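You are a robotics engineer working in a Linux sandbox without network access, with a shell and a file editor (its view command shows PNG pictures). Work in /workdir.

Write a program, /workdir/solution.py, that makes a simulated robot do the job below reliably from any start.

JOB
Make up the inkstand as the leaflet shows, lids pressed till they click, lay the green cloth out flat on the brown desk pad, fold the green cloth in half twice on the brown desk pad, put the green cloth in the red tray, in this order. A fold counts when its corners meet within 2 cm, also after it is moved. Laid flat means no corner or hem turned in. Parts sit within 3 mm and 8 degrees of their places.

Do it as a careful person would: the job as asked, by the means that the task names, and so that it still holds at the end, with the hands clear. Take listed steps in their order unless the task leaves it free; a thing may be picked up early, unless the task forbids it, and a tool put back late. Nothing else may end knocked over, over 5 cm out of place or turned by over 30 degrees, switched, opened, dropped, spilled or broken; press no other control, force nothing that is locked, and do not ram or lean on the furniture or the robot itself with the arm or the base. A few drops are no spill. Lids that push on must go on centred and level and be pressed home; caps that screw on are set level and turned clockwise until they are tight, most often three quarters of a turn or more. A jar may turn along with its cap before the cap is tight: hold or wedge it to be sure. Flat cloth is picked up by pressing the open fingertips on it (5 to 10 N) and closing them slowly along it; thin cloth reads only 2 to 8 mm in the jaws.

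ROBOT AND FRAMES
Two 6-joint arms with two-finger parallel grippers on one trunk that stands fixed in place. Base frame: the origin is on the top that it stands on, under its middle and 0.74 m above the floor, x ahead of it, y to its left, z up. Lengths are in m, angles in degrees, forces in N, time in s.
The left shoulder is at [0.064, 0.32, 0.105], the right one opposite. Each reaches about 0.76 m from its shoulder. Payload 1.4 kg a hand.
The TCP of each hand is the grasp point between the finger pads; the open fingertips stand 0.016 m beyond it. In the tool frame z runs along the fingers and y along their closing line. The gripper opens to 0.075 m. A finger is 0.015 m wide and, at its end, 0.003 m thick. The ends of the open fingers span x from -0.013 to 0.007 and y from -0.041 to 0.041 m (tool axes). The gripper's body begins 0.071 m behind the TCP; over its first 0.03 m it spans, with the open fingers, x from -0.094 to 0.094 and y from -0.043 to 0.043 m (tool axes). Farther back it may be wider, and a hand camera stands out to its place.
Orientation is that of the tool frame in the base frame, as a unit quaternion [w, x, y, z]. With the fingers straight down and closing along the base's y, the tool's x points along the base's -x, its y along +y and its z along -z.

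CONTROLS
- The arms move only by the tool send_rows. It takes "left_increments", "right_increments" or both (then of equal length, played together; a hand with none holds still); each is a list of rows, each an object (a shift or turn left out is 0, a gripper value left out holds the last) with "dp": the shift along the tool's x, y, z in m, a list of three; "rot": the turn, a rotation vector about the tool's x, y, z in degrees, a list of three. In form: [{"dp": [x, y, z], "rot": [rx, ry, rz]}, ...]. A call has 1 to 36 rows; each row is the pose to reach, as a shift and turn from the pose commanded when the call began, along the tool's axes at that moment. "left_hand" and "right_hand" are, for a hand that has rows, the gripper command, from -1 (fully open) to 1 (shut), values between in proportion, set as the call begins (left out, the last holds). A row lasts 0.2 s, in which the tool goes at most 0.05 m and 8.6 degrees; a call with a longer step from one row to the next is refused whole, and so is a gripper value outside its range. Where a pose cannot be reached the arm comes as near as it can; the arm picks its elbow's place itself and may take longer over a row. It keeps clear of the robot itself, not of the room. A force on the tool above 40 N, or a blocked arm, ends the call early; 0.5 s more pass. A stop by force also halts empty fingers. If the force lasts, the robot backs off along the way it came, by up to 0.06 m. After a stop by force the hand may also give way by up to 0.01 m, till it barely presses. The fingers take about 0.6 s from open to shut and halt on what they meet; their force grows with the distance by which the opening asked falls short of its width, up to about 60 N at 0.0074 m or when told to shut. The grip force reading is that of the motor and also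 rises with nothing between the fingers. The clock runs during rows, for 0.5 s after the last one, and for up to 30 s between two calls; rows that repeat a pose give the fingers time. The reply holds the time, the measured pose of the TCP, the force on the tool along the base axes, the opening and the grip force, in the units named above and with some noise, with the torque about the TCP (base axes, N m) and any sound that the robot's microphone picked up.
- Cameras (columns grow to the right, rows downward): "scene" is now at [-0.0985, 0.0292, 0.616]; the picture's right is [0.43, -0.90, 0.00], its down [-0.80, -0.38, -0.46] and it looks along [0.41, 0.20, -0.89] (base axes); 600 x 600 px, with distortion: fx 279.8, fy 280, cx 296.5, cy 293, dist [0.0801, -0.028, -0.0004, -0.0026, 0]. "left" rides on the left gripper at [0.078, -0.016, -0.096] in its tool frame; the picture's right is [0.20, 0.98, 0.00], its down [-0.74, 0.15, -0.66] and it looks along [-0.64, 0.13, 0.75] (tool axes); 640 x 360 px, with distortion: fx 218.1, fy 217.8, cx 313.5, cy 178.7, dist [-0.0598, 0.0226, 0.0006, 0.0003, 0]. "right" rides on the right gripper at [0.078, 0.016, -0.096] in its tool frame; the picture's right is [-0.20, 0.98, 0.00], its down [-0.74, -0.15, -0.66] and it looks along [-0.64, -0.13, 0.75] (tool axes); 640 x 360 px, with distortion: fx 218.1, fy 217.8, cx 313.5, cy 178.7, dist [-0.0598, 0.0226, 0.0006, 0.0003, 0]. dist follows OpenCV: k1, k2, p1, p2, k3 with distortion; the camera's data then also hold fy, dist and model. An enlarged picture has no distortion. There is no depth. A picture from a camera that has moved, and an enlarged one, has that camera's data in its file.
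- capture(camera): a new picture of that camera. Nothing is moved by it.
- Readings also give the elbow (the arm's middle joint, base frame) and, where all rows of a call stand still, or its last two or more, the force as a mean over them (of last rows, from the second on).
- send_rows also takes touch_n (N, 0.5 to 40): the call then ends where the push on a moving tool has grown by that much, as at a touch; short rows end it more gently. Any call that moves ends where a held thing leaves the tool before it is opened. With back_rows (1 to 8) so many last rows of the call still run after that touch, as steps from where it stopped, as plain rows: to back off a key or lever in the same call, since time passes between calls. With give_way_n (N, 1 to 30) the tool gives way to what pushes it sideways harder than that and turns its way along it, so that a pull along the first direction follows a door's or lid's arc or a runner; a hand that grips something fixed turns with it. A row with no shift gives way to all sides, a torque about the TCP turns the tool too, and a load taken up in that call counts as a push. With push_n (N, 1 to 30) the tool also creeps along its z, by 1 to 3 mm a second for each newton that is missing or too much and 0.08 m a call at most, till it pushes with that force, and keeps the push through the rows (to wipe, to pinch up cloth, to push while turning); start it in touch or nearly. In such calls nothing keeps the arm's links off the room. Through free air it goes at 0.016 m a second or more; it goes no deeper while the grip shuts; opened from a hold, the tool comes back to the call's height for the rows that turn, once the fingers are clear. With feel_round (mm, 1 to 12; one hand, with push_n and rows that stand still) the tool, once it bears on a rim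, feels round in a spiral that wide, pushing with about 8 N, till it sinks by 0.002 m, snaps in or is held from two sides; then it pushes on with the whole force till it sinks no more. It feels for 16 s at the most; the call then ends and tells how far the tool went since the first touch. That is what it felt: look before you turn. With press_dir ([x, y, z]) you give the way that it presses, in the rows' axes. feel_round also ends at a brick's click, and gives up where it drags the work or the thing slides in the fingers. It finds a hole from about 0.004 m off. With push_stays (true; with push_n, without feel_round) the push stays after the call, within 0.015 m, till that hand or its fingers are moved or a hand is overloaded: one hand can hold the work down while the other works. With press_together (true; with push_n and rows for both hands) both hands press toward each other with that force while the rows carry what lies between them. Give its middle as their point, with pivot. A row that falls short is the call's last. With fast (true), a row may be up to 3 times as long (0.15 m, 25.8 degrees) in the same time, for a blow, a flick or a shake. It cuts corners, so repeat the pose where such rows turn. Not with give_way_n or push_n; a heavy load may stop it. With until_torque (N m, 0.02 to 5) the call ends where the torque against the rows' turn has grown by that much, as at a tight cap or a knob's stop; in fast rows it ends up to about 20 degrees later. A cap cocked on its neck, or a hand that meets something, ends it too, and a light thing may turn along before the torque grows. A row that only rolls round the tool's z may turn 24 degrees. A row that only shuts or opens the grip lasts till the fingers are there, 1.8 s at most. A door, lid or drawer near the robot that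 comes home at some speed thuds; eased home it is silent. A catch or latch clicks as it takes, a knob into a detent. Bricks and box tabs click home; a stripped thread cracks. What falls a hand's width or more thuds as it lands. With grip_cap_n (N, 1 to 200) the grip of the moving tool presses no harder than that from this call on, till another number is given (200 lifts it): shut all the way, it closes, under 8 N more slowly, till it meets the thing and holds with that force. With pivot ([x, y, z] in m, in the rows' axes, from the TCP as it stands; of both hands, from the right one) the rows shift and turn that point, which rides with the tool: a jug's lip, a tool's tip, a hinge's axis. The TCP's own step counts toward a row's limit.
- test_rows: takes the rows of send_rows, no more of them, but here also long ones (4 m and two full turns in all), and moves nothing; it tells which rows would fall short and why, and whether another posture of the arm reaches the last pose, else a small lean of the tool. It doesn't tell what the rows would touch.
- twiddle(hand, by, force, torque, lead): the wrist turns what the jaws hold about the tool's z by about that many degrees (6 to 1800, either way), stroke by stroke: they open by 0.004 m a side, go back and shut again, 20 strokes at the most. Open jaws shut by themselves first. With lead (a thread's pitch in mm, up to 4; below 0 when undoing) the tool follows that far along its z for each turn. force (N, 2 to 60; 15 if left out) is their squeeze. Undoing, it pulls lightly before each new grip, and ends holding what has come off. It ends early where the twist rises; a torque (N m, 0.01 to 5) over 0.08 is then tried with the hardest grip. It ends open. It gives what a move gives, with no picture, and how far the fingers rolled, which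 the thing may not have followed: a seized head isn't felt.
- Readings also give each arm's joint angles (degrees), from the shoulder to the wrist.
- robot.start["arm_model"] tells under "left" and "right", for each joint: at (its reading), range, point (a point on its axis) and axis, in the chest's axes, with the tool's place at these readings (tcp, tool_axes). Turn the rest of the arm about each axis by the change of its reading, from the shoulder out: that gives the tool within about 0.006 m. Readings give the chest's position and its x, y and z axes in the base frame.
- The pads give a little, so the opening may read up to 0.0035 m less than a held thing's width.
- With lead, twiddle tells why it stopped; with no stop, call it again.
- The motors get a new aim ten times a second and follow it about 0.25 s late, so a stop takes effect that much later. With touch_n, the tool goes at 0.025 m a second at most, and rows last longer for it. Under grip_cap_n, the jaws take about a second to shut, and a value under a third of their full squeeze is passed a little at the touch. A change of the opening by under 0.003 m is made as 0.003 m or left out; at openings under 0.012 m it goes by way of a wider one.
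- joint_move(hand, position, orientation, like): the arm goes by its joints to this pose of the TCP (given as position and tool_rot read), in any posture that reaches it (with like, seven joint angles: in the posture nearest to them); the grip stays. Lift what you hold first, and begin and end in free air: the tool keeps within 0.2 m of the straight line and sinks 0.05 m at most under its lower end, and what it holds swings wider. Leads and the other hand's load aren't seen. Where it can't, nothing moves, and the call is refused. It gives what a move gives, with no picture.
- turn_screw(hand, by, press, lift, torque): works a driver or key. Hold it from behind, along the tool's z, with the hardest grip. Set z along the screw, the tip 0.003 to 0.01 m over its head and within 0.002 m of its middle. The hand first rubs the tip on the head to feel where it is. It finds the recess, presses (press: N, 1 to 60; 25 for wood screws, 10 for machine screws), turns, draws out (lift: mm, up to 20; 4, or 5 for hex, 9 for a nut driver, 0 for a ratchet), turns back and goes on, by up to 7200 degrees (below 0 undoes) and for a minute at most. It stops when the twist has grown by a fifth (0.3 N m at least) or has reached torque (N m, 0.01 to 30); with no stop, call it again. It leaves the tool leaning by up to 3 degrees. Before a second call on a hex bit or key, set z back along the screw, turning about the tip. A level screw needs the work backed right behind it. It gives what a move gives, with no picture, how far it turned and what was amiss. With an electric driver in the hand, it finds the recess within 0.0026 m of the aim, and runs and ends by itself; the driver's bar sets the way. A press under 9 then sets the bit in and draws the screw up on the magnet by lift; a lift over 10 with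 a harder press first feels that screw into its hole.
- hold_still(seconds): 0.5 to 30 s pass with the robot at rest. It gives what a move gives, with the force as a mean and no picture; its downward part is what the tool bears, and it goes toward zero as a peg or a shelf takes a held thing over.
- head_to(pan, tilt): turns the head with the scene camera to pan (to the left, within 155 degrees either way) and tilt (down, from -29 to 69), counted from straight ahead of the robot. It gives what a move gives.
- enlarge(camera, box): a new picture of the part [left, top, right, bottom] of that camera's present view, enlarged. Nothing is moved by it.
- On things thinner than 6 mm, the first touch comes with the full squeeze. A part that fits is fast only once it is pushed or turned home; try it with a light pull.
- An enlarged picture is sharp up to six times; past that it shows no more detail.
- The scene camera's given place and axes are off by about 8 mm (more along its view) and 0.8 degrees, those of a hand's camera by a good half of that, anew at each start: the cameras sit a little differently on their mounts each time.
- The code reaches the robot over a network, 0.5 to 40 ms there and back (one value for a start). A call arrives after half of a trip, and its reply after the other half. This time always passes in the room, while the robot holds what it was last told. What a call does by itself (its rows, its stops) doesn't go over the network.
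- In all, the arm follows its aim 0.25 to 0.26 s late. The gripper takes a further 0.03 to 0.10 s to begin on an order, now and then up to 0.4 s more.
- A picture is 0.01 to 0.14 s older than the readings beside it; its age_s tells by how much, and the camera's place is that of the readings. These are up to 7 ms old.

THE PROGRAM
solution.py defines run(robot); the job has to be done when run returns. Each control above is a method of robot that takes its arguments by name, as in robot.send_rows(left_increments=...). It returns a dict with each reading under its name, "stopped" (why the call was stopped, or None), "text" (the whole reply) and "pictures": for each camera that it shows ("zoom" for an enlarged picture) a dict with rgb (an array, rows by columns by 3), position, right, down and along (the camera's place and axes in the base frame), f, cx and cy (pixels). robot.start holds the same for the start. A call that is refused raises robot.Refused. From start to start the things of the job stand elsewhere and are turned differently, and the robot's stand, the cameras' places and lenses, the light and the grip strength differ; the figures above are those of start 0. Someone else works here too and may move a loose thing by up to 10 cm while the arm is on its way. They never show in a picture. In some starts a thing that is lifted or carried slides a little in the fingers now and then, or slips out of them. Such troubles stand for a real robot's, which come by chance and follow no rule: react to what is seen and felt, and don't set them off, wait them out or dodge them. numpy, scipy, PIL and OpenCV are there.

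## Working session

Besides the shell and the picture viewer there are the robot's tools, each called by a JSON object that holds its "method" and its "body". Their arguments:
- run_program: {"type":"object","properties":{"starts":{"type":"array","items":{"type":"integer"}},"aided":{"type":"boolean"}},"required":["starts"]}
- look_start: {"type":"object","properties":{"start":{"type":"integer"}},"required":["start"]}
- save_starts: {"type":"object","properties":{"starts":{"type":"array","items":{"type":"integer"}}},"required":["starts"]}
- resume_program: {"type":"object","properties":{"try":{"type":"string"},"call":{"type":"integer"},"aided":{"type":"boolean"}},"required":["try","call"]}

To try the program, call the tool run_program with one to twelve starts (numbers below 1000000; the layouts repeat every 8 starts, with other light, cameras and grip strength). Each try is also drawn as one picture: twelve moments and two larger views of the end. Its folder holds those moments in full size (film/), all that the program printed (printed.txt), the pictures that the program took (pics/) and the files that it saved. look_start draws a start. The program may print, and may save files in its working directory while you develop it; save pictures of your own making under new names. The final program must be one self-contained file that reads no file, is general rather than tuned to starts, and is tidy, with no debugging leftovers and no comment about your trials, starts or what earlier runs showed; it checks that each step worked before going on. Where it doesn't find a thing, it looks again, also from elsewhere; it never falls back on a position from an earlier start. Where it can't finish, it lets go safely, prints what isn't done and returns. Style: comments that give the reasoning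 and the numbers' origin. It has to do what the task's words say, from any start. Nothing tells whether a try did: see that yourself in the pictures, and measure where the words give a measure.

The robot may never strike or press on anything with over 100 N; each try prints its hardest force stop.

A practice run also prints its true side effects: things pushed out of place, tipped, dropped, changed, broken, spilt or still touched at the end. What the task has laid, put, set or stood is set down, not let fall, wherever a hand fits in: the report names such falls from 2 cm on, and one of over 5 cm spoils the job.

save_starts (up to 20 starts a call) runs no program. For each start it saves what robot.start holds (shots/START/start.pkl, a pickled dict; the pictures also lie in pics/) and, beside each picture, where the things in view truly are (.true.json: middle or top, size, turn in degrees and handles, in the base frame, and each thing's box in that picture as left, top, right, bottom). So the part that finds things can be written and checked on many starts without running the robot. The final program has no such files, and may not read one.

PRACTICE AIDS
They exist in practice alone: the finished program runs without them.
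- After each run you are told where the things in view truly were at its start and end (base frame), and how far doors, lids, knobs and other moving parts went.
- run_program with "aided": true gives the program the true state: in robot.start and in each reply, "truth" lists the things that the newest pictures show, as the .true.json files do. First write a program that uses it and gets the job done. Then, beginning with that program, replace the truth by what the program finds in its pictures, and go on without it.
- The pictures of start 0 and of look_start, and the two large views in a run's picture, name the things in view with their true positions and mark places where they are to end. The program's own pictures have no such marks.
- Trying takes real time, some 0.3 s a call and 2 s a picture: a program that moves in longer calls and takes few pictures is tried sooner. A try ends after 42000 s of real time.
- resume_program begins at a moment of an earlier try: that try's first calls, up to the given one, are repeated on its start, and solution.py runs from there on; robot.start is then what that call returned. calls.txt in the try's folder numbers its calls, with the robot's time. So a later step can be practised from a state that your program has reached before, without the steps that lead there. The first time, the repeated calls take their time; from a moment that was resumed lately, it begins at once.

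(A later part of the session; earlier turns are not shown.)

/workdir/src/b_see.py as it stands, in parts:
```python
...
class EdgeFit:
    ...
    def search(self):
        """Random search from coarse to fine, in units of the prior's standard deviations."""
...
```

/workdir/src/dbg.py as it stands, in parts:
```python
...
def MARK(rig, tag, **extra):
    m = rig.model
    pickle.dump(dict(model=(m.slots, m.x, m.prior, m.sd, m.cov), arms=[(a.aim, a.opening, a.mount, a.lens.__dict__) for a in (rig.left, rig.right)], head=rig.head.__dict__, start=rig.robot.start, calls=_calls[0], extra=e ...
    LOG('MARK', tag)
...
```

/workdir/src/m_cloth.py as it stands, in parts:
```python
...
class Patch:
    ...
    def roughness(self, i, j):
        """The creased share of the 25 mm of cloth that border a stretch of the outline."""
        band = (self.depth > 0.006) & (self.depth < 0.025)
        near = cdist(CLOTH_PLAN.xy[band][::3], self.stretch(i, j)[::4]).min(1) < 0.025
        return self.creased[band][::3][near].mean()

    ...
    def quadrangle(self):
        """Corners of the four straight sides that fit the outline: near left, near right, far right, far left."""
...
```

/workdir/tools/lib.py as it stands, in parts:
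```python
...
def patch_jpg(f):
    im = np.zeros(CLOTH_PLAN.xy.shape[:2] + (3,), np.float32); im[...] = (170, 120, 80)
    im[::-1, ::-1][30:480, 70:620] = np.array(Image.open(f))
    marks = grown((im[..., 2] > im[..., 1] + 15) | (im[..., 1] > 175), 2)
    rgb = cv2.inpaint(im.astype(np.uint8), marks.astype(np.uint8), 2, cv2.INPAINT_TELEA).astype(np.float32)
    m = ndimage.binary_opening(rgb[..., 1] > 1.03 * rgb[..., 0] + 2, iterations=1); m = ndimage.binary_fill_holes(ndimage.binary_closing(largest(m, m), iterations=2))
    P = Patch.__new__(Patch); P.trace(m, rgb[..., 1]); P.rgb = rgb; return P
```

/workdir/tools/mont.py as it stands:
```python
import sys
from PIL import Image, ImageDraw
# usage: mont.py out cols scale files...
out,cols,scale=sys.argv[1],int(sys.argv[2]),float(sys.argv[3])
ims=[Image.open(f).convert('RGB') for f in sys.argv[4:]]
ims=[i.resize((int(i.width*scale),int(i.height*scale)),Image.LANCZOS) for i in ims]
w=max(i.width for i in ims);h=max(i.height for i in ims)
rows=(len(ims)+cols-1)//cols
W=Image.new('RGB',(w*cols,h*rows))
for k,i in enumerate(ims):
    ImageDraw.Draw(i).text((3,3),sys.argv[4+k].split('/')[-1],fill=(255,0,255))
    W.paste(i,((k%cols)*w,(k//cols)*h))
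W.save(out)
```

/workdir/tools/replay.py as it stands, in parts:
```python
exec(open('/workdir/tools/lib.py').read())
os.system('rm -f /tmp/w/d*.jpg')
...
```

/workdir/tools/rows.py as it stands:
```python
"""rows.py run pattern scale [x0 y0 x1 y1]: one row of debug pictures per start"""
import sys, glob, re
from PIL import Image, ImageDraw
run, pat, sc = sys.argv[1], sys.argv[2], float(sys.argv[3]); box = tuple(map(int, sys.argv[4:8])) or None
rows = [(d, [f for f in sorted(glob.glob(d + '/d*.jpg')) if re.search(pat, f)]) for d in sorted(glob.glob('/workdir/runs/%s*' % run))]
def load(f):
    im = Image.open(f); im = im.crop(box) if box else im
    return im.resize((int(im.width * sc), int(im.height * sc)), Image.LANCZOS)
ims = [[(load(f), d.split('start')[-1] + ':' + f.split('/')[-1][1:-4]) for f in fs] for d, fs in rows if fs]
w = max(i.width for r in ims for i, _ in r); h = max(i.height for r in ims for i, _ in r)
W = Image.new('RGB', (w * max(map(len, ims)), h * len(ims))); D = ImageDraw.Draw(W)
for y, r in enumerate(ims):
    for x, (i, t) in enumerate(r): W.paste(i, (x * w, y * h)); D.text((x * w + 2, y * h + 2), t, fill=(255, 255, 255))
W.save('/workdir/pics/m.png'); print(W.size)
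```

View /workdir/pics/m.png

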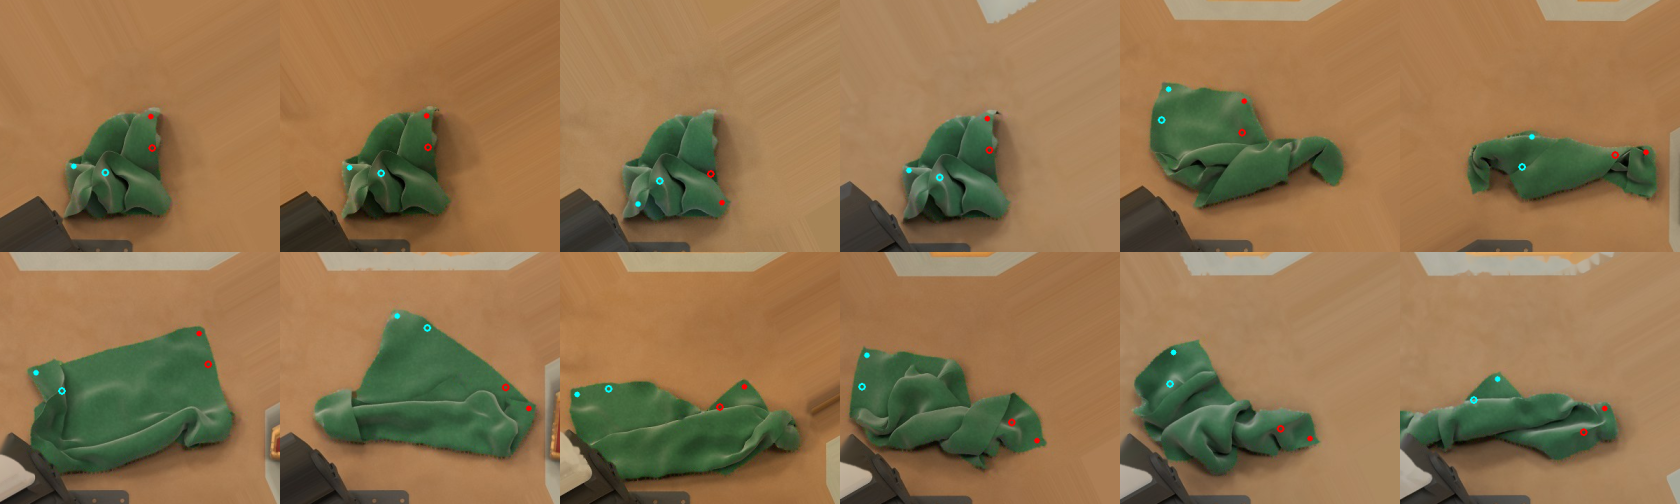

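{"method": "run_program", "body": {"starts": [0,1,2,3,4,5], "aided": true}}

```text
start 0: the program ran to its end; ended at 485 s after 284 calls; force stops 0; side effects: none; picture: runs/068_start0/film.png
truly, at the start (base frame, m): inkstand base middle [0.11, 0.538, 0.015], turned 94.0 degrees; inkwell middle [0.278, 0.631, 0.027], turned 97.0 degrees; pen socket middle [0.375, 0.525, 0.022], turned 92.0 degrees; desk pen middle [0.355, 0.474, 0.066], turned 92.0 degrees; inkwell middle [0.35, 0.634, 0.027], turned 88.0 degrees; pen socket middle [0.259, 0.522, 0.022], turned 92.0 degrees; desk pen middle [0.283, 0.471, 0.066], turned 92.0 degrees; sand shaker middle [0.317, 0.524, 0.028], turned 92.0 degrees; inkwell lid middle [0.351, 0.574, 0.015], turned 92.0 degrees; inkwell lid middle [0.279, 0.571, 0.015], turned 92.0 degrees; green cloth middle [0.185, 0.217, 0.025], its own corners [[0.276, 0.157, 0.006], [0.256, 0.236, 0.001], [0.128, 0.3, 0.001], [0.152, 0.144, 0.001]], 18% lying open; brown desk pad top [0.2, 0.215, 0.0], turned 90.0 degrees; red tray inside top [0.235, -0.137, 0.005], turned 90.0 degrees; inkstand leaflet middle [-0.139, 0.569, 0.133], turned 78.0 degrees; red tray middle [0.235, -0.137, 0.011], turned 90.0 degrees; inkstand parts tray middle [0.316, 0.558, 0.019], turned 92.0 degrees
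truly, at the end (base frame, m): inkstand base middle [0.11, 0.538, 0.015], turned 94.0 degrees; inkwell middle [0.278, 0.631, 0.027], turned 97.0 degrees; pen socket middle [0.375, 0.525, 0.022], turned 92.0 degrees; desk pen middle [0.355, 0.474, 0.066], turned 92.0 degrees; inkwell middle [0.35, 0.634, 0.027], turned 88.0 degrees; pen socket middle [0.259, 0.522, 0.022], turned 92.0 degrees; desk pen middle [0.283, 0.471, 0.066], turned 92.0 degrees; sand shaker middle [0.317, 0.524, 0.028], turned 92.0 degrees; inkwell lid middle [0.351, 0.574, 0.015], turned 92.0 degrees; inkwell lid middle [0.279, 0.571, 0.015], turned 92.0 degrees; green cloth middle [0.271, 0.202, 0.001], its own corners [[0.13, 0.031, 0.001], [0.437, 0.062, 0.001], [0.413, 0.371, 0.001], [0.1, 0.345, 0.001]], 99% lying open; brown desk pad top [0.2, 0.215, 0.0], turned 90.0 degrees; red tray inside top [0.235, -0.137, 0.005], turned 90.0 degrees; inkstand parts tray middle [0.316, 0.558, 0.019], turned 92.0 degrees; red tray middle [0.235, -0.137, 0.011], turned 90.0 degrees

start 1: the program ran to its end; ended at 487 s after 294 calls; force stops 0; side effects: none; picture: runs/068_start1/film.png
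truly, at the start (base frame, m): inkstand base middle [0.113, 0.559, 0.015], turned 86.0 degrees; inkwell middle [0.294, 0.633, 0.027], turned 88.0 degrees; pen socket middle [0.374, 0.513, 0.022], turned 83.0 degrees; desk pen middle [0.346, 0.465, 0.066], turned 83.0 degrees; inkwell middle [0.366, 0.624, 0.027], turned 79.0 degrees; pen socket middle [0.26, 0.527, 0.022], turned 83.0 degrees; desk pen middle [0.273, 0.477, 0.066], turned 82.0 degrees; sand shaker middle [0.317, 0.52, 0.028], turned 83.0 degrees; inkwell lid middle [0.358, 0.564, 0.015], turned 83.0 degrees; inkwell lid middle [0.287, 0.573, 0.015], turned 83.0 degrees; green cloth middle [0.185, 0.217, 0.025], its own corners [[0.276, 0.157, 0.006], [0.256, 0.236, 0.001], [0.128, 0.3, 0.001], [0.152, 0.144, 0.001]], 18% lying open; brown desk pad top [0.2, 0.215, 0.0], turned 90.0 degrees; red tray inside top [0.264, -0.156, 0.005], turned 95.0 degrees; red tray middle [0.264, -0.156, 0.011], turned 95.0 degrees; inkstand parts tray middle [0.321, 0.554, 0.019], turned 83.0 degrees; inkstand leaflet middle [-0.153, 0.447, 0.133], turned 82.0 degrees
truly, at the end (base frame, m): inkstand base middle [0.113, 0.559, 0.015], turned 86.0 degrees; inkwell middle [0.294, 0.633, 0.027], turned 88.0 degrees; pen socket middle [0.374, 0.513, 0.022], turned 83.0 degrees; desk pen middle [0.346, 0.465, 0.066], turned 83.0 degrees; inkwell middle [0.366, 0.624, 0.027], turned 79.0 degrees; pen socket middle [0.26, 0.527, 0.022], turned 83.0 degrees; desk pen middle [0.273, 0.477, 0.066], turned 82.0 degrees; sand shaker middle [0.317, 0.52, 0.028], turned 83.0 degrees; inkwell lid middle [0.358, 0.564, 0.015], turned 83.0 degrees; inkwell lid middle [0.287, 0.573, 0.015], turned 83.0 degrees; green cloth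 middle [0.253, 0.211, 0.003], its own corners [[0.178, 0.262, 0.015], [0.166, 0.065, 0.002], [0.415, 0.079, 0.001], [0.396, 0.311, 0.001]], 74% lying open; brown desk pad top [0.2, 0.215, 0.0], turned 90.0 degrees; red tray inside top [0.264, -0.156, 0.005], turned 95.0 degrees; red tray middle [0.264, -0.156, 0.011], turned 95.0 degrees; inkstand parts tray middle [0.321, 0.554, 0.019], turned 83.0 degrees

start 2: the program ran to its end; ended at 715 s after 408 calls; force stops 0; side effects: none; picture: runs/068_start2/film.png
truly, at the start (base frame, m): inkstand base middle [0.108, 0.549, 0.015], turned 91.0 degrees; inkwell middle [0.267, 0.623, 0.027], turned 97.0 degrees; pen socket middle [0.364, 0.516, 0.022], turned 92.0 degrees; desk pen middle [0.344, 0.465, 0.066], turned 92.0 degrees; inkwell middle [0.339, 0.625, 0.027], turned 88.0 degrees; pen socket middle [0.249, 0.513, 0.022], turned 92.0 degrees; desk pen middle [0.272, 0.463, 0.066], turned 92.0 degrees; sand shaker middle [0.307, 0.515, 0.028], turned 92.0 degrees; inkwell lid middle [0.341, 0.565, 0.015], turned 92.0 degrees; inkwell lid middle [0.269, 0.563, 0.015], turned 92.0 degrees; green cloth middle [0.185, 0.217, 0.025], its own corners [[0.276, 0.157, 0.006], [0.256, 0.236, 0.001], [0.128, 0.3, 0.001], [0.152, 0.144, 0.001]], 18% lying open; brown desk pad top [0.2, 0.215, 0.0], turned 90.0 degrees; red tray inside top [0.275, -0.128, 0.005], turned 69.0 degrees; red tray middle [0.275, -0.128, 0.011], turned 69.0 degrees; inkstand leaflet middle [-0.145, 0.495, 0.133], turned 89.0 degrees; inkstand parts tray middle [0.306, 0.549, 0.019], turned 92.0 degrees
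truly, at the end (base frame, m): inkstand base middle [0.108, 0.549, 0.015], turned 91.0 degrees; inkwell middle [0.267, 0.623, 0.027], turned 97.0 degrees; pen socket middle [0.364, 0.516, 0.022], turned 92.0 degrees; desk pen middle [0.344, 0.465, 0.066], turned 92.0 degrees; inkwell middle [0.339, 0.625, 0.027], turned 88.0 degrees; pen socket middle [0.249, 0.513, 0.022], turned 92.0 degrees; desk pen middle [0.272, 0.463, 0.066], turned 92.0 degrees; sand shaker middle [0.307, 0.515, 0.028], turned 92.0 degrees; inkwell lid middle [0.341, 0.565, 0.015], turned 92.0 degrees; inkwell lid middle [0.269, 0.563, 0.015], turned 92.0 degrees; green cloth middle [0.253, -0.116, 0.009], its own corners [[0.357, -0.075, 0.011], [0.317, -0.062, 0.011], [0.351, -0.077, 0.007], [0.356, -0.085, 0.006]], 27% lying open; brown desk pad top [0.2, 0.215, 0.0], turned 90.0 degrees; red tray inside top [0.275, -0.128, 0.005], turned 69.0 degrees; red tray middle [0.275, -0.128, 0.011], turned 69.0 degrees; inkstand parts tray middle [0.306, 0.549, 0.019], turned 92.0 degrees

start 3: the program ran to its end; ended at 663 s after 373 calls; force stops 0; side effects: none; picture: runs/068_start3/film.png
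truly, at the start (base frame, m): inkstand base middle [0.092, 0.551, 0.015], turned 105.0 degrees; inkwell middle [0.281, 0.644, 0.027], turned 92.0 degrees; pen socket middle [0.368, 0.53, 0.022], turned 87.0 degrees; desk pen middle [0.344, 0.481, 0.066], turned 87.0 degrees; inkwell middle [0.353, 0.64, 0.027], turned 83.0 degrees; pen socket middle [0.253, 0.537, 0.022], turned 87.0 degrees; desk pen middle [0.272, 0.485, 0.066], turned 87.0 degrees; sand shaker middle [0.311, 0.534, 0.028], turned 87.0 degrees; inkwell lid middle [0.349, 0.581, 0.015], turned 87.0 degrees; inkwell lid middle [0.278, 0.584, 0.015], turned 87.0 degrees; green cloth middle [0.185, 0.217, 0.025], its own corners [[0.276, 0.157, 0.006], [0.256, 0.236, 0.001], [0.128, 0.3, 0.001], [0.152, 0.144, 0.001]], 18% lying open; brown desk pad top [0.2, 0.215, 0.0], turned 90.0 degrees; red tray inside top [0.245, -0.132, 0.005], turned 84.0 degrees; inkstand parts tray middle [0.313, 0.568, 0.019], turned 87.0 degrees; red tray middle [0.245, -0.132, 0.011], turned 84.0 degrees; inkstand leaflet middle [-0.14, 0.514, 0.133], turned 88.0 degrees
truly, at the end (base frame, m): inkstand base middle [0.092, 0.551, 0.015], turned 105.0 degrees; pen socket middle [0.368, 0.53, 0.022], turned 87.0 degrees; desk pen middle [0.344, 0.481, 0.066], turned 87.0 degrees; desk pen middle [0.272, 0.485, 0.066], turned 87.0 degrees; green cloth middle [0.245, -0.131, 0.011], its own corners [[0.317, -0.058, 0.009], [0.317, -0.068, 0.006], [0.325, -0.068, 0.006], [0.32, -0.06, 0.007]], 26% lying open; brown desk pad top [0.2, 0.215, 0.0], turned 90.0 degrees; red tray inside top [0.245, -0.132, 0.005], turned 84.0 degrees; red tray middle [0.245, -0.132, 0.011], turned 84.0 degrees; inkstand parts tray middle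 [0.313, 0.568, 0.019], turned 87.0 degrees

start 4: the program ran to its end; ended at 485 s after 294 calls; force stops 0; side effects: none; picture: runs/068_start4/film.png
truly, at the start (base frame, m): inkstand base middle [0.097, 0.565, 0.015], turned 79.0 degrees; inkwell middle [0.264, 0.61, 0.027], turned 95.0 degrees; pen socket middle [0.358, 0.501, 0.022], turned 90.0 degrees; desk pen middle [0.336, 0.45, 0.066], turned 90.0 degrees; inkwell middle [0.336, 0.61, 0.027], turned 86.0 degrees; pen socket middle [0.242, 0.501, 0.022], turned 90.0 degrees; desk pen middle [0.264, 0.45, 0.066], turned 90.0 degrees; sand shaker middle [0.3, 0.501, 0.028], turned 90.0 degrees; inkwell lid middle [0.336, 0.55, 0.015], turned 90.0 degrees; inkwell lid middle [0.264, 0.55, 0.015], turned 90.0 degrees; green cloth middle [0.185, 0.217, 0.025], its own corners [[0.276, 0.157, 0.006], [0.256, 0.236, 0.001], [0.128, 0.3, 0.001], [0.152, 0.144, 0.001]], 18% lying open; brown desk pad top [0.2, 0.215, 0.0], turned 90.0 degrees; red tray inside top [0.287, -0.12, 0.005], turned 97.0 degrees; red tray middle [0.287, -0.12, 0.011], turned 97.0 degrees; inkstand leaflet middle [-0.144, 0.504, 0.133], turned 88.0 degrees; inkstand parts tray middle [0.3, 0.535, 0.019], turned 90.0 degrees
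truly, at the end (base frame, m): inkstand base middle [0.097, 0.565, 0.015], turned 79.0 degrees; inkwell middle [0.264, 0.61, 0.027], turned 95.0 degrees; pen socket middle [0.358, 0.501, 0.022], turned 90.0 degrees; desk pen middle [0.336, 0.45, 0.066], turned 90.0 degrees; inkwell middle [0.336, 0.61, 0.027], turned 86.0 degrees; pen socket middle [0.242, 0.501, 0.022], turned 90.0 degrees; desk pen middle [0.264, 0.45, 0.066], turned 90.0 degrees; sand shaker middle [0.3, 0.501, 0.028], turned 90.0 degrees; inkwell lid middle [0.336, 0.55, 0.015], turned 90.0 degrees; inkwell lid middle [0.264, 0.55, 0.015], turned 90.0 degrees; green cloth middle [0.297, 0.205, 0.002], its own corners [[0.434, 0.043, 0.001], [0.442, 0.351, 0.003], [0.15, 0.363, 0.001], [0.158, 0.051, 0.001]], 89% lying open; brown desk pad top [0.2, 0.215, 0.0], turned 90.0 degrees; red tray inside top [0.287, -0.12, 0.005], turned 97.0 degrees; inkstand parts tray middle [0.3, 0.535, 0.019], turned 90.0 degrees; red tray middle [0.287, -0.12, 0.011], turned 97.0 degrees

start 5: the program ran to its end; ended at 537 s after 319 calls; force stops 0; side effects: none; picture: runs/068_start5/film.png
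truly, at the start (base frame, m): inkstand base middle [0.112, 0.537, 0.015], turned 93.0 degrees; inkwell middle [0.264, 0.61, 0.027], turned 95.0 degrees; pen socket middle [0.358, 0.501, 0.022], turned 90.0 degrees; desk pen middle [0.336, 0.45, 0.066], turned 90.0 degrees; inkwell middle [0.336, 0.61, 0.027], turned 86.0 degrees; pen socket middle [0.242, 0.501, 0.022], turned 90.0 degrees; desk pen middle [0.264, 0.45, 0.066], turned 90.0 degrees; sand shaker middle [0.3, 0.501, 0.028], turned 90.0 degrees; inkwell lid middle [0.336, 0.55, 0.015], turned 90.0 degrees; inkwell lid middle [0.264, 0.55, 0.015], turned 90.0 degrees; green cloth middle [0.185, 0.217, 0.025], its own corners [[0.276, 0.157, 0.006], [0.256, 0.236, 0.001], [0.128, 0.3, 0.001], [0.152, 0.144, 0.001]], 18% lying open; brown desk pad top [0.2, 0.215, 0.0], turned 90.0 degrees; red tray inside top [0.273, -0.152, 0.005], turned 83.0 degrees; inkstand parts tray middle [0.3, 0.535, 0.019], turned 90.0 degrees; red tray middle [0.273, -0.152, 0.011], turned 83.0 degrees; inkstand leaflet middle [-0.114, 0.584, 0.133], turned 88.0 degrees
truly, at the end (base frame, m): inkstand base middle [0.112, 0.537, 0.015], turned 93.0 degrees; inkwell middle [0.264, 0.61, 0.027], turned 95.0 degrees; pen socket middle [0.358, 0.501, 0.022], turned 90.0 degrees; desk pen middle [0.336, 0.45, 0.066], turned 90.0 degrees; inkwell middle [0.336, 0.61, 0.027], turned 86.0 degrees; pen socket middle [0.242, 0.501, 0.022], turned 90.0 degrees; desk pen middle [0.264, 0.45, 0.066], turned 90.0 degrees; sand shaker middle [0.3, 0.501, 0.028], turned 90.0 degrees; inkwell lid middle [0.336, 0.55, 0.015], turned 90.0 degrees; inkwell lid middle [0.264, 0.55, 0.015], turned 90.0 degrees; green cloth middle [0.26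, 0.193, 0.003], its own corners [[0.395, 0.302, 0.001], [0.423, 0.061, 0.001], [0.174, 0.045, 0.003], [0.176, 0.266, 0.028]], 74% lying open; brown desk pad top [0.2, 0.215, 0.0], turned 90.0 degrees; red tray inside top [0.273, -0.152, 0.005], turned 83.0 degrees; red tray middle [0.273, -0.152, 0.011], turned 83.0 degrees; inkstand parts tray middle [0.3, 0.535, 0.019], turned 90.0 degrees
```

```bash
cd /workdir; cp -r src /workdir/src_068; for s in 0 1 2 3 4 5; do echo "== $s"; grep -E "TROUBLE|>>|tight|FAILED|oblong|tauten|creased" runs/068_start$s/log.txt | cut -c1-170; done; python3 tools/rows.py 068 '_q|_flat' 0.5 50 20 520 430
```

```text
== 0
[59 77s]    >> send_rows ['stopped in row 1 (right hand): the held thing left the tool; the commanded pose is now the measured one']
[63 82s] tight [array([0.2551, 0.1895, 0.0211])] [51. 52. -4.] 9 room 0.05
[66 90s]    >> send_rows ['left hand out of reach, approached as far as the arm can: row 4 (row 4: the arm would meet the other arm; short by 0.006 m and 3.0 degrees)']
[66 90s] TROUBLE a pose was out of reach
[111 170s]    tauten 0.109 -> 0.289 2.0
[145 231s]    tauten 0.103 -> 0.127 5.7
[188 310s] TROUBLE a hand does not hold the cloth
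[228 375s]    tauten 0.103 -> 0.211 8.5
[284 485s] FAILED Trouble('the cloth does not come to lie flat') [('main', 2187), ('spread_out', 2032)]
== 1
[71 97s]    >> send_rows ['stopped in row 1 (left hand): the held thing left the tool; the commanded pose is now the measured one']
[85 118s]    tauten 0.099 -> 0.195 5.1
[121 185s]    tauten 0.120 -> 0.168 6.9
[159 255s]    tauten 0.210 -> 0.282 5.3
[163 267s]    >> send_rows ["right hand out of reach, approached as far as the arm can: row 1 (row 1: the arm can't take that pose from this posture; short by 0.0 m and 5
[163 267s] TROUBLE a pose was out of reach
[196 319s]    tauten 0.230 -> 0.278 3.9
[215 354s] TROUBLE a hand does not hold the cloth
[247 404s]    tauten 0.240 -> 0.288 5.7
[285 467s]    tauten 0.149 -> 0.221 7.5
[294 487s] FAILED Trouble('the cloth does not come to lie flat') [('main', 2187), ('spread_out', 2032)]
== 2
[85 120s]    tauten 0.098 -> 0.218 7.7
[129 198s]    tauten 0.138 -> 0.282 3.8
[167 263s]    tauten 0.101 -> 0.173 6.2
[206 333s]    tauten 0.200 -> 0.284 2.0
[267 451s] creased 1319
[267 451s] oblong off [ 7. -0. -1.  7.] blunt [0. 1. 3. 4.] ragged 9 skew -0.5 [0.2747 0.2005]
[320 541s] oblong off [ 3. -2. 10.  2.] blunt [5. 4. 1. 3.] ragged 6 skew -0.8 [0.3179 0.2   ]
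[372 645s] oblong off [ 1. -1. 13.  5.] blunt [2. 3. 3. 1.] ragged 6 skew -0.6 [0.3215 0.1572]
== 3
[57 75s]    >> send_rows ['stopped in row 1 (right hand): the held thing left the tool; the commanded pose is now the measured one']
[61 79s] tight [array([0.2642, 0.191 , 0.0186])] [-10. -34.  -1.] 9 room -1.25
[62 82s] tight [array([0.1946, 0.2728, 0.08  ])] [-50. -10. -20.] 9 room -0.11
[63 85s]    >> send_rows ['left hand out of reach, approached as far as the arm can: row 11 (row 11: the arm would meet the other arm; short by 0.009 m and 6.0 degrees)']
[63 85s] TROUBLE a pose was out of reach
[102 152s]    tauten 0.140 -> 0.236 6.1
[168 282s]    >> send_rows ['left hand out of reach, approached as far as the arm can: row 6 (row 6: the arm would meet the other arm; short by 0.004 m and 4.0 degrees)',
[168 282s] TROUBLE a pose was out of reach
[169 284s]    >> send_rows ['the right forearm leant on something, up to 7 N']
[170 288s]    >> send_rows ['the right forearm leant on something, up to 6 N']
[179 302s] creased 2748
[179 302s] oblong off [ 13. -41.  -2.   4.] blunt [4. 3. 1. 1.] ragged 13 skew 5.4 [0.2823 0.204 ]
[222 383s]    >> send_rows ['left hand out of reach, approached as far as the arm can: row 3 (row 3: the arm would meet the other arm; short by 0.004 m and 1.0 degrees)']
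[232 401s] creased 2588
[232 401s] oblong off [ 14. -15.  -6.  -6.] blunt [3. 4. 1. 1.] ragged 6 skew 2.8 [0.2791 0.2111]
[285 492s] oblong off [9. 3. 1. 0.] blunt [1. 2. 2. 2.] ragged 4 skew -0.3 [0.3458 0.2069]
[337 594s] oblong off [ 3. -4.  8.  1.] blunt [3. 3. 5. 5.] ragged 4 skew 1.1 [0.3325 0.1551]
== 4
[86 118s]    tauten 0.093 -> 0.225 5.0
[130 191s]    tauten 0.117 -> 0.261 6.9
[205 333s] creased 2059
[205 333s] oblong off [ 5.  4. -5.  4.] blunt [2. 9. 3. 1.] ragged 8 skew 1.3 [0.2758 0.2152]
[294 485s] FAILED Trouble('the cloth does not slide') [('main', 2188), ('fold', 2041), ('take_far_edge', 1914)]
== 5
[78 114s]    tauten 0.092 -> 0.128 5.7
[117 188s]    tauten 0.174 -> 0.258 6.1
[159 259s]    tauten 0.166 -> 0.286 0.9
[196 323s]    tauten 0.166 -> 0.226 5.5
[234 388s]    tauten 0.209 -> 0.281 -0.2
[272 453s]    tauten 0.212 -> 0.284 6.0
[310 518s]    tauten 0.215 -> 0.287 8.1
[319 537s] FAILED Trouble('the cloth does not come to lie flat') [('main', 2187), ('spread_out', 2032)]
(1645, 1230)
```

View /workdir/pics/m.png

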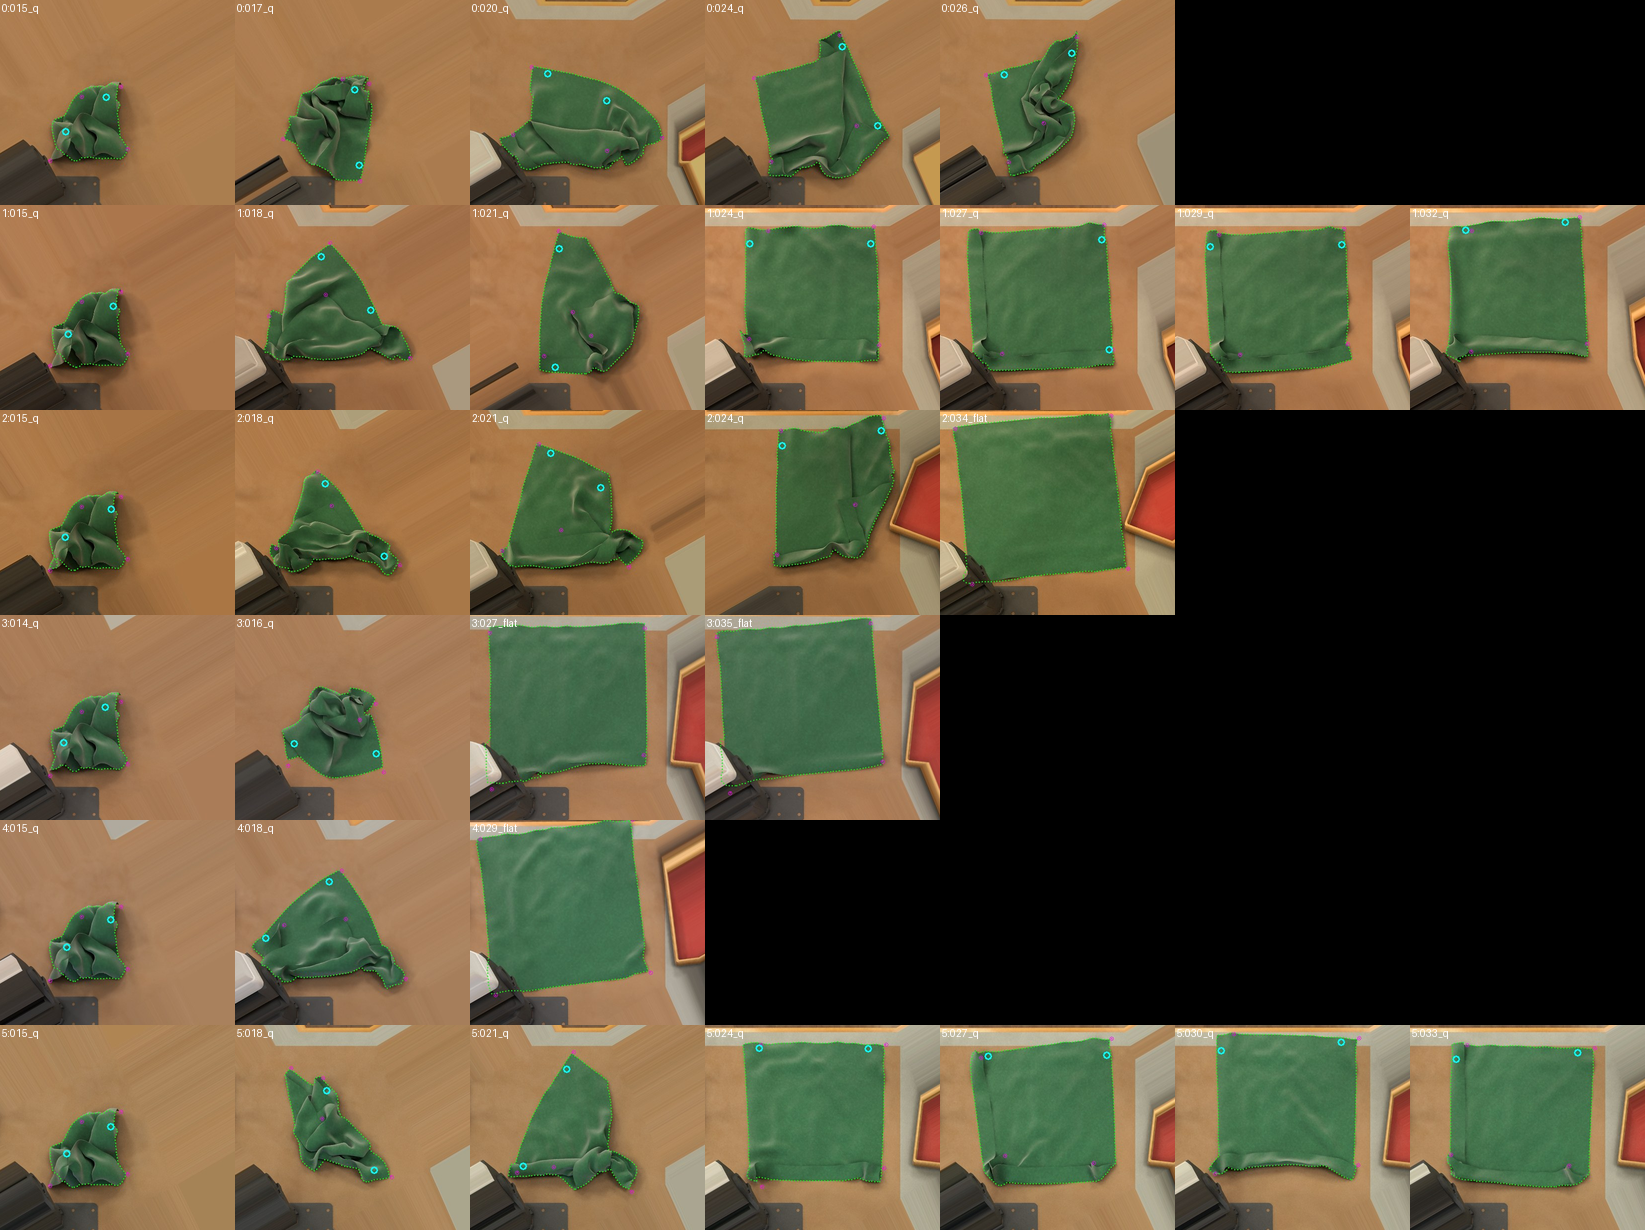

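```bash
cd /workdir
cat > tools/c.py <<'EOF'
"""c.py run_start from to [exclude]: compact log"""
import sys, re
a, b = int(sys.argv[2]), int(sys.argv[3]); last = None
for l in open('/workdir/runs/%s/log.txt' % sys.argv[1]):
    m = re.match(r'\[(\d+) (\d+)s\] (.*)', l)
    if not m or not a <= int(m[1]) <= b or re.search('fit [0-9]|MARK|option' + ('|' + sys.argv[4] if len(sys.argv) > 4 else ''), l): continue
    t = m[3]
    if t.startswith('CLOTH'):
        c = re.search(r'\[\[.*\]\]', t)
        if c[0] == last: continue
        last = c[0]; t = t[6:c.start()] + ' '.join('(%d,%d,%d)' % tuple(round(1000 * v) for v in p) for p in eval(c[0])) + t[c.end():].replace(' {}', '')
    print(m[1], t[:230])
EOF
python3 tools/c.py 068_start4 138 300; echo; python3 tools/c.py 068_start2 214 410
```

```text
139 20 p area 0.77 (407,57,1) (372,361,2) (176,253,7) (179,80,1) 0.75 0.033
141 ends [0.4066 0.063  0.3726 0.365 ]
155 22 p area 0.78 (422,49,1) (414,353,2) (207,258,8) (198,87,3) 0.75 0.034
155 ends [0.4226 0.0542 0.4145 0.357 ]
168 23 p area 0.74 (459,49,-10) (461,352,0) (247,257,13) (239,90,3) 0.75 0.034
168 ends [0.4507 0.0554 0.4574 0.3563]
178 scoop [0.0017, 0.0014]
181 hang (196,55,342) (179,329,346) (157,344,38) (167,45,45) 0.15 0.346
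187 laid (456,46,-16) (468,354,-5) (155,352,4) (198,42,1) 0.92 0.024
200 27 p area 0.99 (450,74,-1) (411,379,3) (99,348,2) (145,39,1) 0.98 0.011
205 creased 2059
205 oblong off [ 5.  4. -5.  4.] blunt [2. 9. 3. 1.] ragged 8 skew 1.3 [0.2758 0.2152]
207 ends [0.4486 0.0814 0.4111 0.3845]
220 31 p area 0.96 (428,48,1) (420,358,3) (106,351,1) (145,39,1) 0.95 0.018
220 ends [0.428  0.0542 0.4196 0.3639]
233 32 p area 0.98 (459,49,-14) (461,353,-2) (148,361,2) (157,48,1) 0.99 0.011
233 ends [0.4485 0.0542 0.4575 0.3565]
246 33 p area 0.97 (450,46,-1) (443,355,3) (146,361,2) (157,48,1) 0.95 0.013
246 ends [0.4482 0.0526 0.4421 0.3596]
259 34 p area 0.95 (435,42,1) (442,351,3) (143,360,1) (158,48,1) 0.92 0.018
259 ends [0.4348 0.048  0.4402 0.3565]
272 35 p area 0.97 (458,48,-15) (467,351,-6) (154,364,2) (158,51,1) 0.98 0.011
272 ends [0.448  0.0534 0.4584 0.3534]
285 36 p area 0.97 (447,43,-1) (453,352,2) (151,363,1) (158,51,1) 0.94 0.014
285 ends [0.4454 0.0509 0.4524 0.3564]
294 FAILED Trouble('the cloth does not slide') [('main', 2188), ('fold', 2041), ('take_far_edge', 1914)]

215 26 p area 0.88 (175,30,11) (424,43,1) (417,356,1) (164,335,4) 0.86 0.011
217 ends [0.4267 0.0492 0.4179 0.3597]
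230 28 p area 0.88 (210,32,10) (461,51,-1) (456,356,-1) (201,346,4) 0.88 0.01
230 ends [0.4599 0.0563 0.4541 0.3577]
240 scoop [0.0016, 0.0014]
243 hang (156,22,46) (190,53,342) (176,326,346) (144,334,33) 0.15 0.346
249 laid (169,27,1) (470,45,-4) (465,356,-5) (156,338,3) 0.96 0.011
262 32 p area 1.01 (132,23,1) (438,57,4) (412,369,1) (101,335,2) 0.99 0.007
267 creased 1319
267 oblong off [ 7. -0. -1.  7.] blunt [0. 1. 3. 4.] ragged 9 skew -0.5 [0.2747 0.2005]
269 ends [0.4407 0.0633 0.4127 0.3727]
282 36 p area 0.99 (131,24,1) (427,49,4) (418,363,1) (105,338,1) 0.98 0.009
282 ends [0.4304 0.0537 0.4193 0.3663]
295 37 p area 1.00 (152,33,1) (460,47,1) (457,358,0) (144,347,2) 0.98 0.008
295 ends [0.46   0.0523 0.4544 0.3614]
305 scoop [0.0016, 0.0014]
307 40 held area 1.01 (152,34,1) (454,50,20) (456,351,20) (144,347,2) 0.97 0.02
307 lead 0.003913063438222619 [0.4564 0.2051 0.0015]
311 41 half area 0.63 (388,35,6) (287,49,78) (295,351,83) (398,343,1) 0.6 0.083
311 half [0.3918 0.0596 0.3984 0.3462]
313 down (387,34,6) (380,49,27) (393,349,29) (399,346,1) 0.5 0.029
320 42 p area 0.52 (387,34,5) (387,44,8) (392,354,8) (400,346,1) 0.51 0.015
320 oblong off [ 3. -2. 10.  2.] blunt [5. 4. 1. 3.] ragged 6 skew -0.8 [0.3179 0.2   ]
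334 43 p area 0.52 (431,246,5) (420,245,8) (107,247,6) (116,258,1) 0.5 0.014
334 ends [0.4269 0.1004 0.4353 0.2507]
347 44 p area 0.51 (460,230,4) (450,228,6) (140,217,7) (149,227,1) 0.5 0.014
347 ends [0.4631 0.0855 0.4633 0.2337]
357 scoop [0.0022, 0.002]
359 47 held area 0.51 (459,222,23) (452,218,21) (140,217,7) (149,227,1) 0.5 0.023
359 lead 0.0010680299114521619 [0.461  0.1577 0.0027]
363 48 half area 0.27 (291,221,82) (283,217,79) (390,229,2) (391,226,8) 0.28 0.082
363 half [0.3952 0.0972 0.3987 0.2308]
365 down (390,231,28) (382,227,26) (397,229,1) (398,225,7) 0.27 0.028
372 49 p area 0.27 (393,237,9) (384,232,8) (397,229,1) (398,226,3) 0.27 0.016
372 oblong off [ 1. -1. 13.  5.] blunt [2. 3. 3. 1.] ragged 6 skew -0.6 [0.3215 0.1572]
372 SPREAD fold2 16 [[0, 6, 4], [-9, 1, 3], [4, -2, -4], [5, -5, -2]] [0.393 0.231 0.005] 0.016
374 ends [0.4059 0.0927 0.4003 0.2433]
387 51 p area 0.26 (455,226,9) (446,222,8) (458,218,-3) (460,216,1) 0.27 0.015
387 ends [0.4543 0.0678 0.461  0.2329]
397 scoop [0.0017, 0.002]
399 tray [  0.276  -0.124 -21.   ] 0.8364341259002686 [0.275, -0.128, 0.011]
408 54 p area 0.27 (357,-75,11) (317,-62,11) (351,-77,7) (356,-85,6) 0.27 0.025
408 SPREAD end 46 [[12, 0, 2], [-28, 13, 2], [6, -2, -2], [11, -10, -3]] [ 0.345 -0.075  0.009] 0.025
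```

```bash
cd /workdir && python3 tools/c.py 068_start3 110 400 '>>'; echo; python3 tools/c.py 068_start0 160 190; python3 tools/c.py 068_start1 204 216;  python3 tools/c.py 068_start1 130 164 CLOTH
```

```text
111 18 p area 0.81 (418,47,1) (444,327,0) (229,341,5) (147,86,1) 0.79 0.025
125 19 p area 0.80 (337,17,1) (354,326,1) (160,329,5) (90,62,1) 0.8 0.027
127 ends [0.3468 0.0189 0.3644 0.3244]
140 21 p area 0.84 (466,60,-11) (463,352,-9) (242,346,5) (215,69,1) 0.86 0.022
140 ends [0.4612 0.0585 0.4594 0.3495]
150 scoop [0.0017, 0.0016]
153 hang (193,56,341) (185,328,349) (144,357,47) (190,52,39) 0.16 0.349
159 laid (462,47,-14) (464,354,-13) (157,359,1) (215,60,1) 0.93 0.015
168 TROUBLE a pose was out of reach
174 25 p area 0.92 (423,51,1) (414,360,1) (101,356,1) (169,53,1) 0.92 0.015
179 creased 2748
179 oblong off [ 13. -41.  -2.   4.] blunt [4. 3. 1. 1.] ragged 13 skew 5.4 [0.2823 0.204 ]
181 ends [0.4304 0.0502 0.4242 0.3588]
194 29 p area 0.97 (464,52,-12) (459,358,-5) (146,356,1) (189,52,1) 0.95 0.017
194 ends [0.4599 0.0514 0.4611 0.3546]
204 scoop [0.0014, 0.0014]
207 hang (188,52,343) (185,329,345) (151,348,34) (184,38,41) 0.13 0.345
213 laid (466,47,-16) (464,357,-9) (154,356,1) (197,47,1) 0.94 0.015
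226 33 p area 0.94 (433,68,1) (405,376,1) (94,349,1) (157,45,1) 0.94 0.015
232 creased 2588
232 oblong off [ 14. -15.  -6.  -6.] blunt [3. 4. 1. 1.] ragged 6 skew 2.8 [0.2791 0.2111]
234 ends [0.4417 0.0681 0.4135 0.3748]
247 37 p area 0.94 (428,56,1) (416,364,1) (101,354,1) (157,47,1) 0.94 0.015
247 ends [0.4368 0.057  0.4263 0.3625]
260 38 p area 0.99 (464,54,-12) (460,359,-6) (147,359,1) (172,48,1) 0.97 0.015
260 ends [0.4603 0.0536 0.4611 0.3556]
270 scoop [0.0017, 0.0014]
272 41 held area 1.00 (464,57,22) (456,352,21) (147,359,1) (172,48,1) 0.97 0.022
272 lead 0.0049972371028749185 [0.4665 0.2052 0.0019]
276 42 half area 0.69 (293,51,80) (294,350,80) (411,363,1) (414,53,9) 0.66 0.08
276 half [0.4275 0.0538 0.4206 0.3599]
278 down (413,58,28) (405,355,27) (411,363,1) (416,53,3) 0.51 0.028
285 43 p area 0.52 (415,52,1) (407,363,2) (411,364,1) (416,53,1) 0.51 0.011
285 oblong off [9. 3. 1. 0.] blunt [1. 2. 2. 2.] ragged 4 skew -0.3 [0.3458 0.2069]
299 44 p area 0.52 (432,245,1) (118,243,2) (118,248,1) (431,246,1) 0.51 0.011
299 ends [0.4414 0.0897 0.4418 0.244 ]
312 45 p area 0.51 (458,236,-3) (147,223,2) (146,228,1) (457,237,-3) 0.52 0.011
312 ends [0.4676 0.0809 0.4643 0.2324]
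322 scoop [0.0023, 0.0018]
324 48 held area 0.51 (456,230,21) (147,223,2) (146,228,1) (455,230,20) 0.51 0.021
324 lead 0.0018194379365200075 [0.4681 0.1573 0.0031]
328 49 half area 0.28 (290,225,82) (391,227,1) (398,230,1) (289,224,80) 0.3 0.082
328 half [0.4085 0.0879 0.4063 0.2283]
330 down (390,232,29) (391,227,1) (398,230,1) (389,232,27) 0.26 0.029
337 50 p area 0.26 (390,239,2) (391,227,1) (398,230,2) (393,238,2) 0.27 0.018
337 oblong off [ 3. -4.  8.  1.] blunt [3. 3. 5. 5.] ragged 4 skew 1.1 [0.3325 0.1551]
337 SPREAD fold2 12 [[-3, 6, 0], [-2, -6, -1], [5, -3, 0], [0, 5, 0]] [0.393 0.233 0.002] 0.018
339 ends [0.4059 0.0755 0.4013 0.2378]
352 52 p area 0.25 (457,234,-1) (457,222,-3) (464,225,-4) (459,233,-3) 0.26 0.017
352 ends [0.4657 0.0712 0.4627 0.2317]
362 scoop [0.0028, 0.003]
364 tray [ 0.252 -0.132 -7.   ] 0.8206188678741455 [0.245, -0.132, 0.011]
373 55 p area 0.25 (317,-58,9) (317,-68,6) (325,-68,6) (320,-60,7) 0.26 0.028
373 SPREAD end 13 [[-3, 5, 2], [-3, -5, -1], [5, -5, -1], [0, 4, 0]] [ 0.32  -0.064  0.007] 0.028

167 23 p area 0.51 (379,130,12) (198,97,14) (126,267,12) (293,302,1) 0.51 0.036
167 stance right [0.1983 0.0546] cost 0.17 yaw 121 pitch 0
177 pinched 0.0016
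178 stance left [0.3567 0.1253] cost 0.40 yaw -65 pitch 0
188 pinched 0.0
188 TROUBLE a hand does not hold the cloth
205 26 p area 0.81 (153,275,2) (160,55,2) (410,71,4) (394,318,14) 0.8 0.023
205 stance right [0.1604 0.0619] cost 0.30 yaw 95 pitch 0
215 pinched 0.0
215 TROUBLE a hand does not hold the cloth
130 stance right [0.3623 0.2218] cost 0.53 yaw 75 pitch 32
140 pinched 0.0018
141 stance left [0.125  0.2296] cost 2.24 yaw -5 pitch -32
151 pinched 0.0018
159    tauten 0.210 -> 0.282 5.3
163    >> send_rows ["right hand out of reach, approached as far as the arm can: row 1 (row 1: the arm can't take that pose from this posture; short by 0.0 m and 5.0 degrees)"]
163 TROUBLE a pose was out of reach
```

```bash
cd /workdir && cat > /tmp/t9.py <<'EOF'
exec(open('/workdir/tools/lib.py').read())
for f in ['068_start2/d032','068_start3/d025','068_start3/d033','068_start4/d027','067_start2/d026','067_start2/d028','067_start2/d032','068_start4/d032','068_start0/d036']:
    try: P=patch_jpg('/workdir/runs/%s_p.jpg'%f)
    except Exception as e: print(f,e); continue
    q=P.quadrangle(); k=cdist(q,P.rim).argmin(1)
    print(f,[round(P.roughness(k[i],k[(i+1)%4]),2) for i in range(4)],P.creased.sum(),(P.creased&(P.depth>0.025)).sum())
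EOF
python3 /tmp/t9.py; python3 tools/mont.py pics/m.png 5 0.62 runs/068_start2/d04[0-27-9]* runs/068_start2/d05[1-4]* runs/068_start3/d04[239]* runs/068_start3/d05[05]*
```

```text
068_start2/d032 [0.0, 0.0, 0.0, 0.0] 60 56
068_start3/d025 [0.13, 0.0, 0.0, 0.0] 811 38
068_start3/d033 [0.05, 0.02, 0.0, 0.0] 309 0
068_start4/d027 [0.0, 0.02, 0.01, 0.01] 503 277
067_start2/d026 [0.01, 0.0, 0.0, 0.02] 1779 1662
067_start2/d028 [0.0, 0.0, 0.02, 0.0] 184 79
067_start2/d032 [0.0, 0.01, 0.0, 0.01] 750 633
068_start4/d032 [0.0, 0.03, 0.07, 0.0] 763 206
068_start0/d036 [Errno 2] No such file or directory: '/workdir/runs/068_start0/d036_p.jpg'
```

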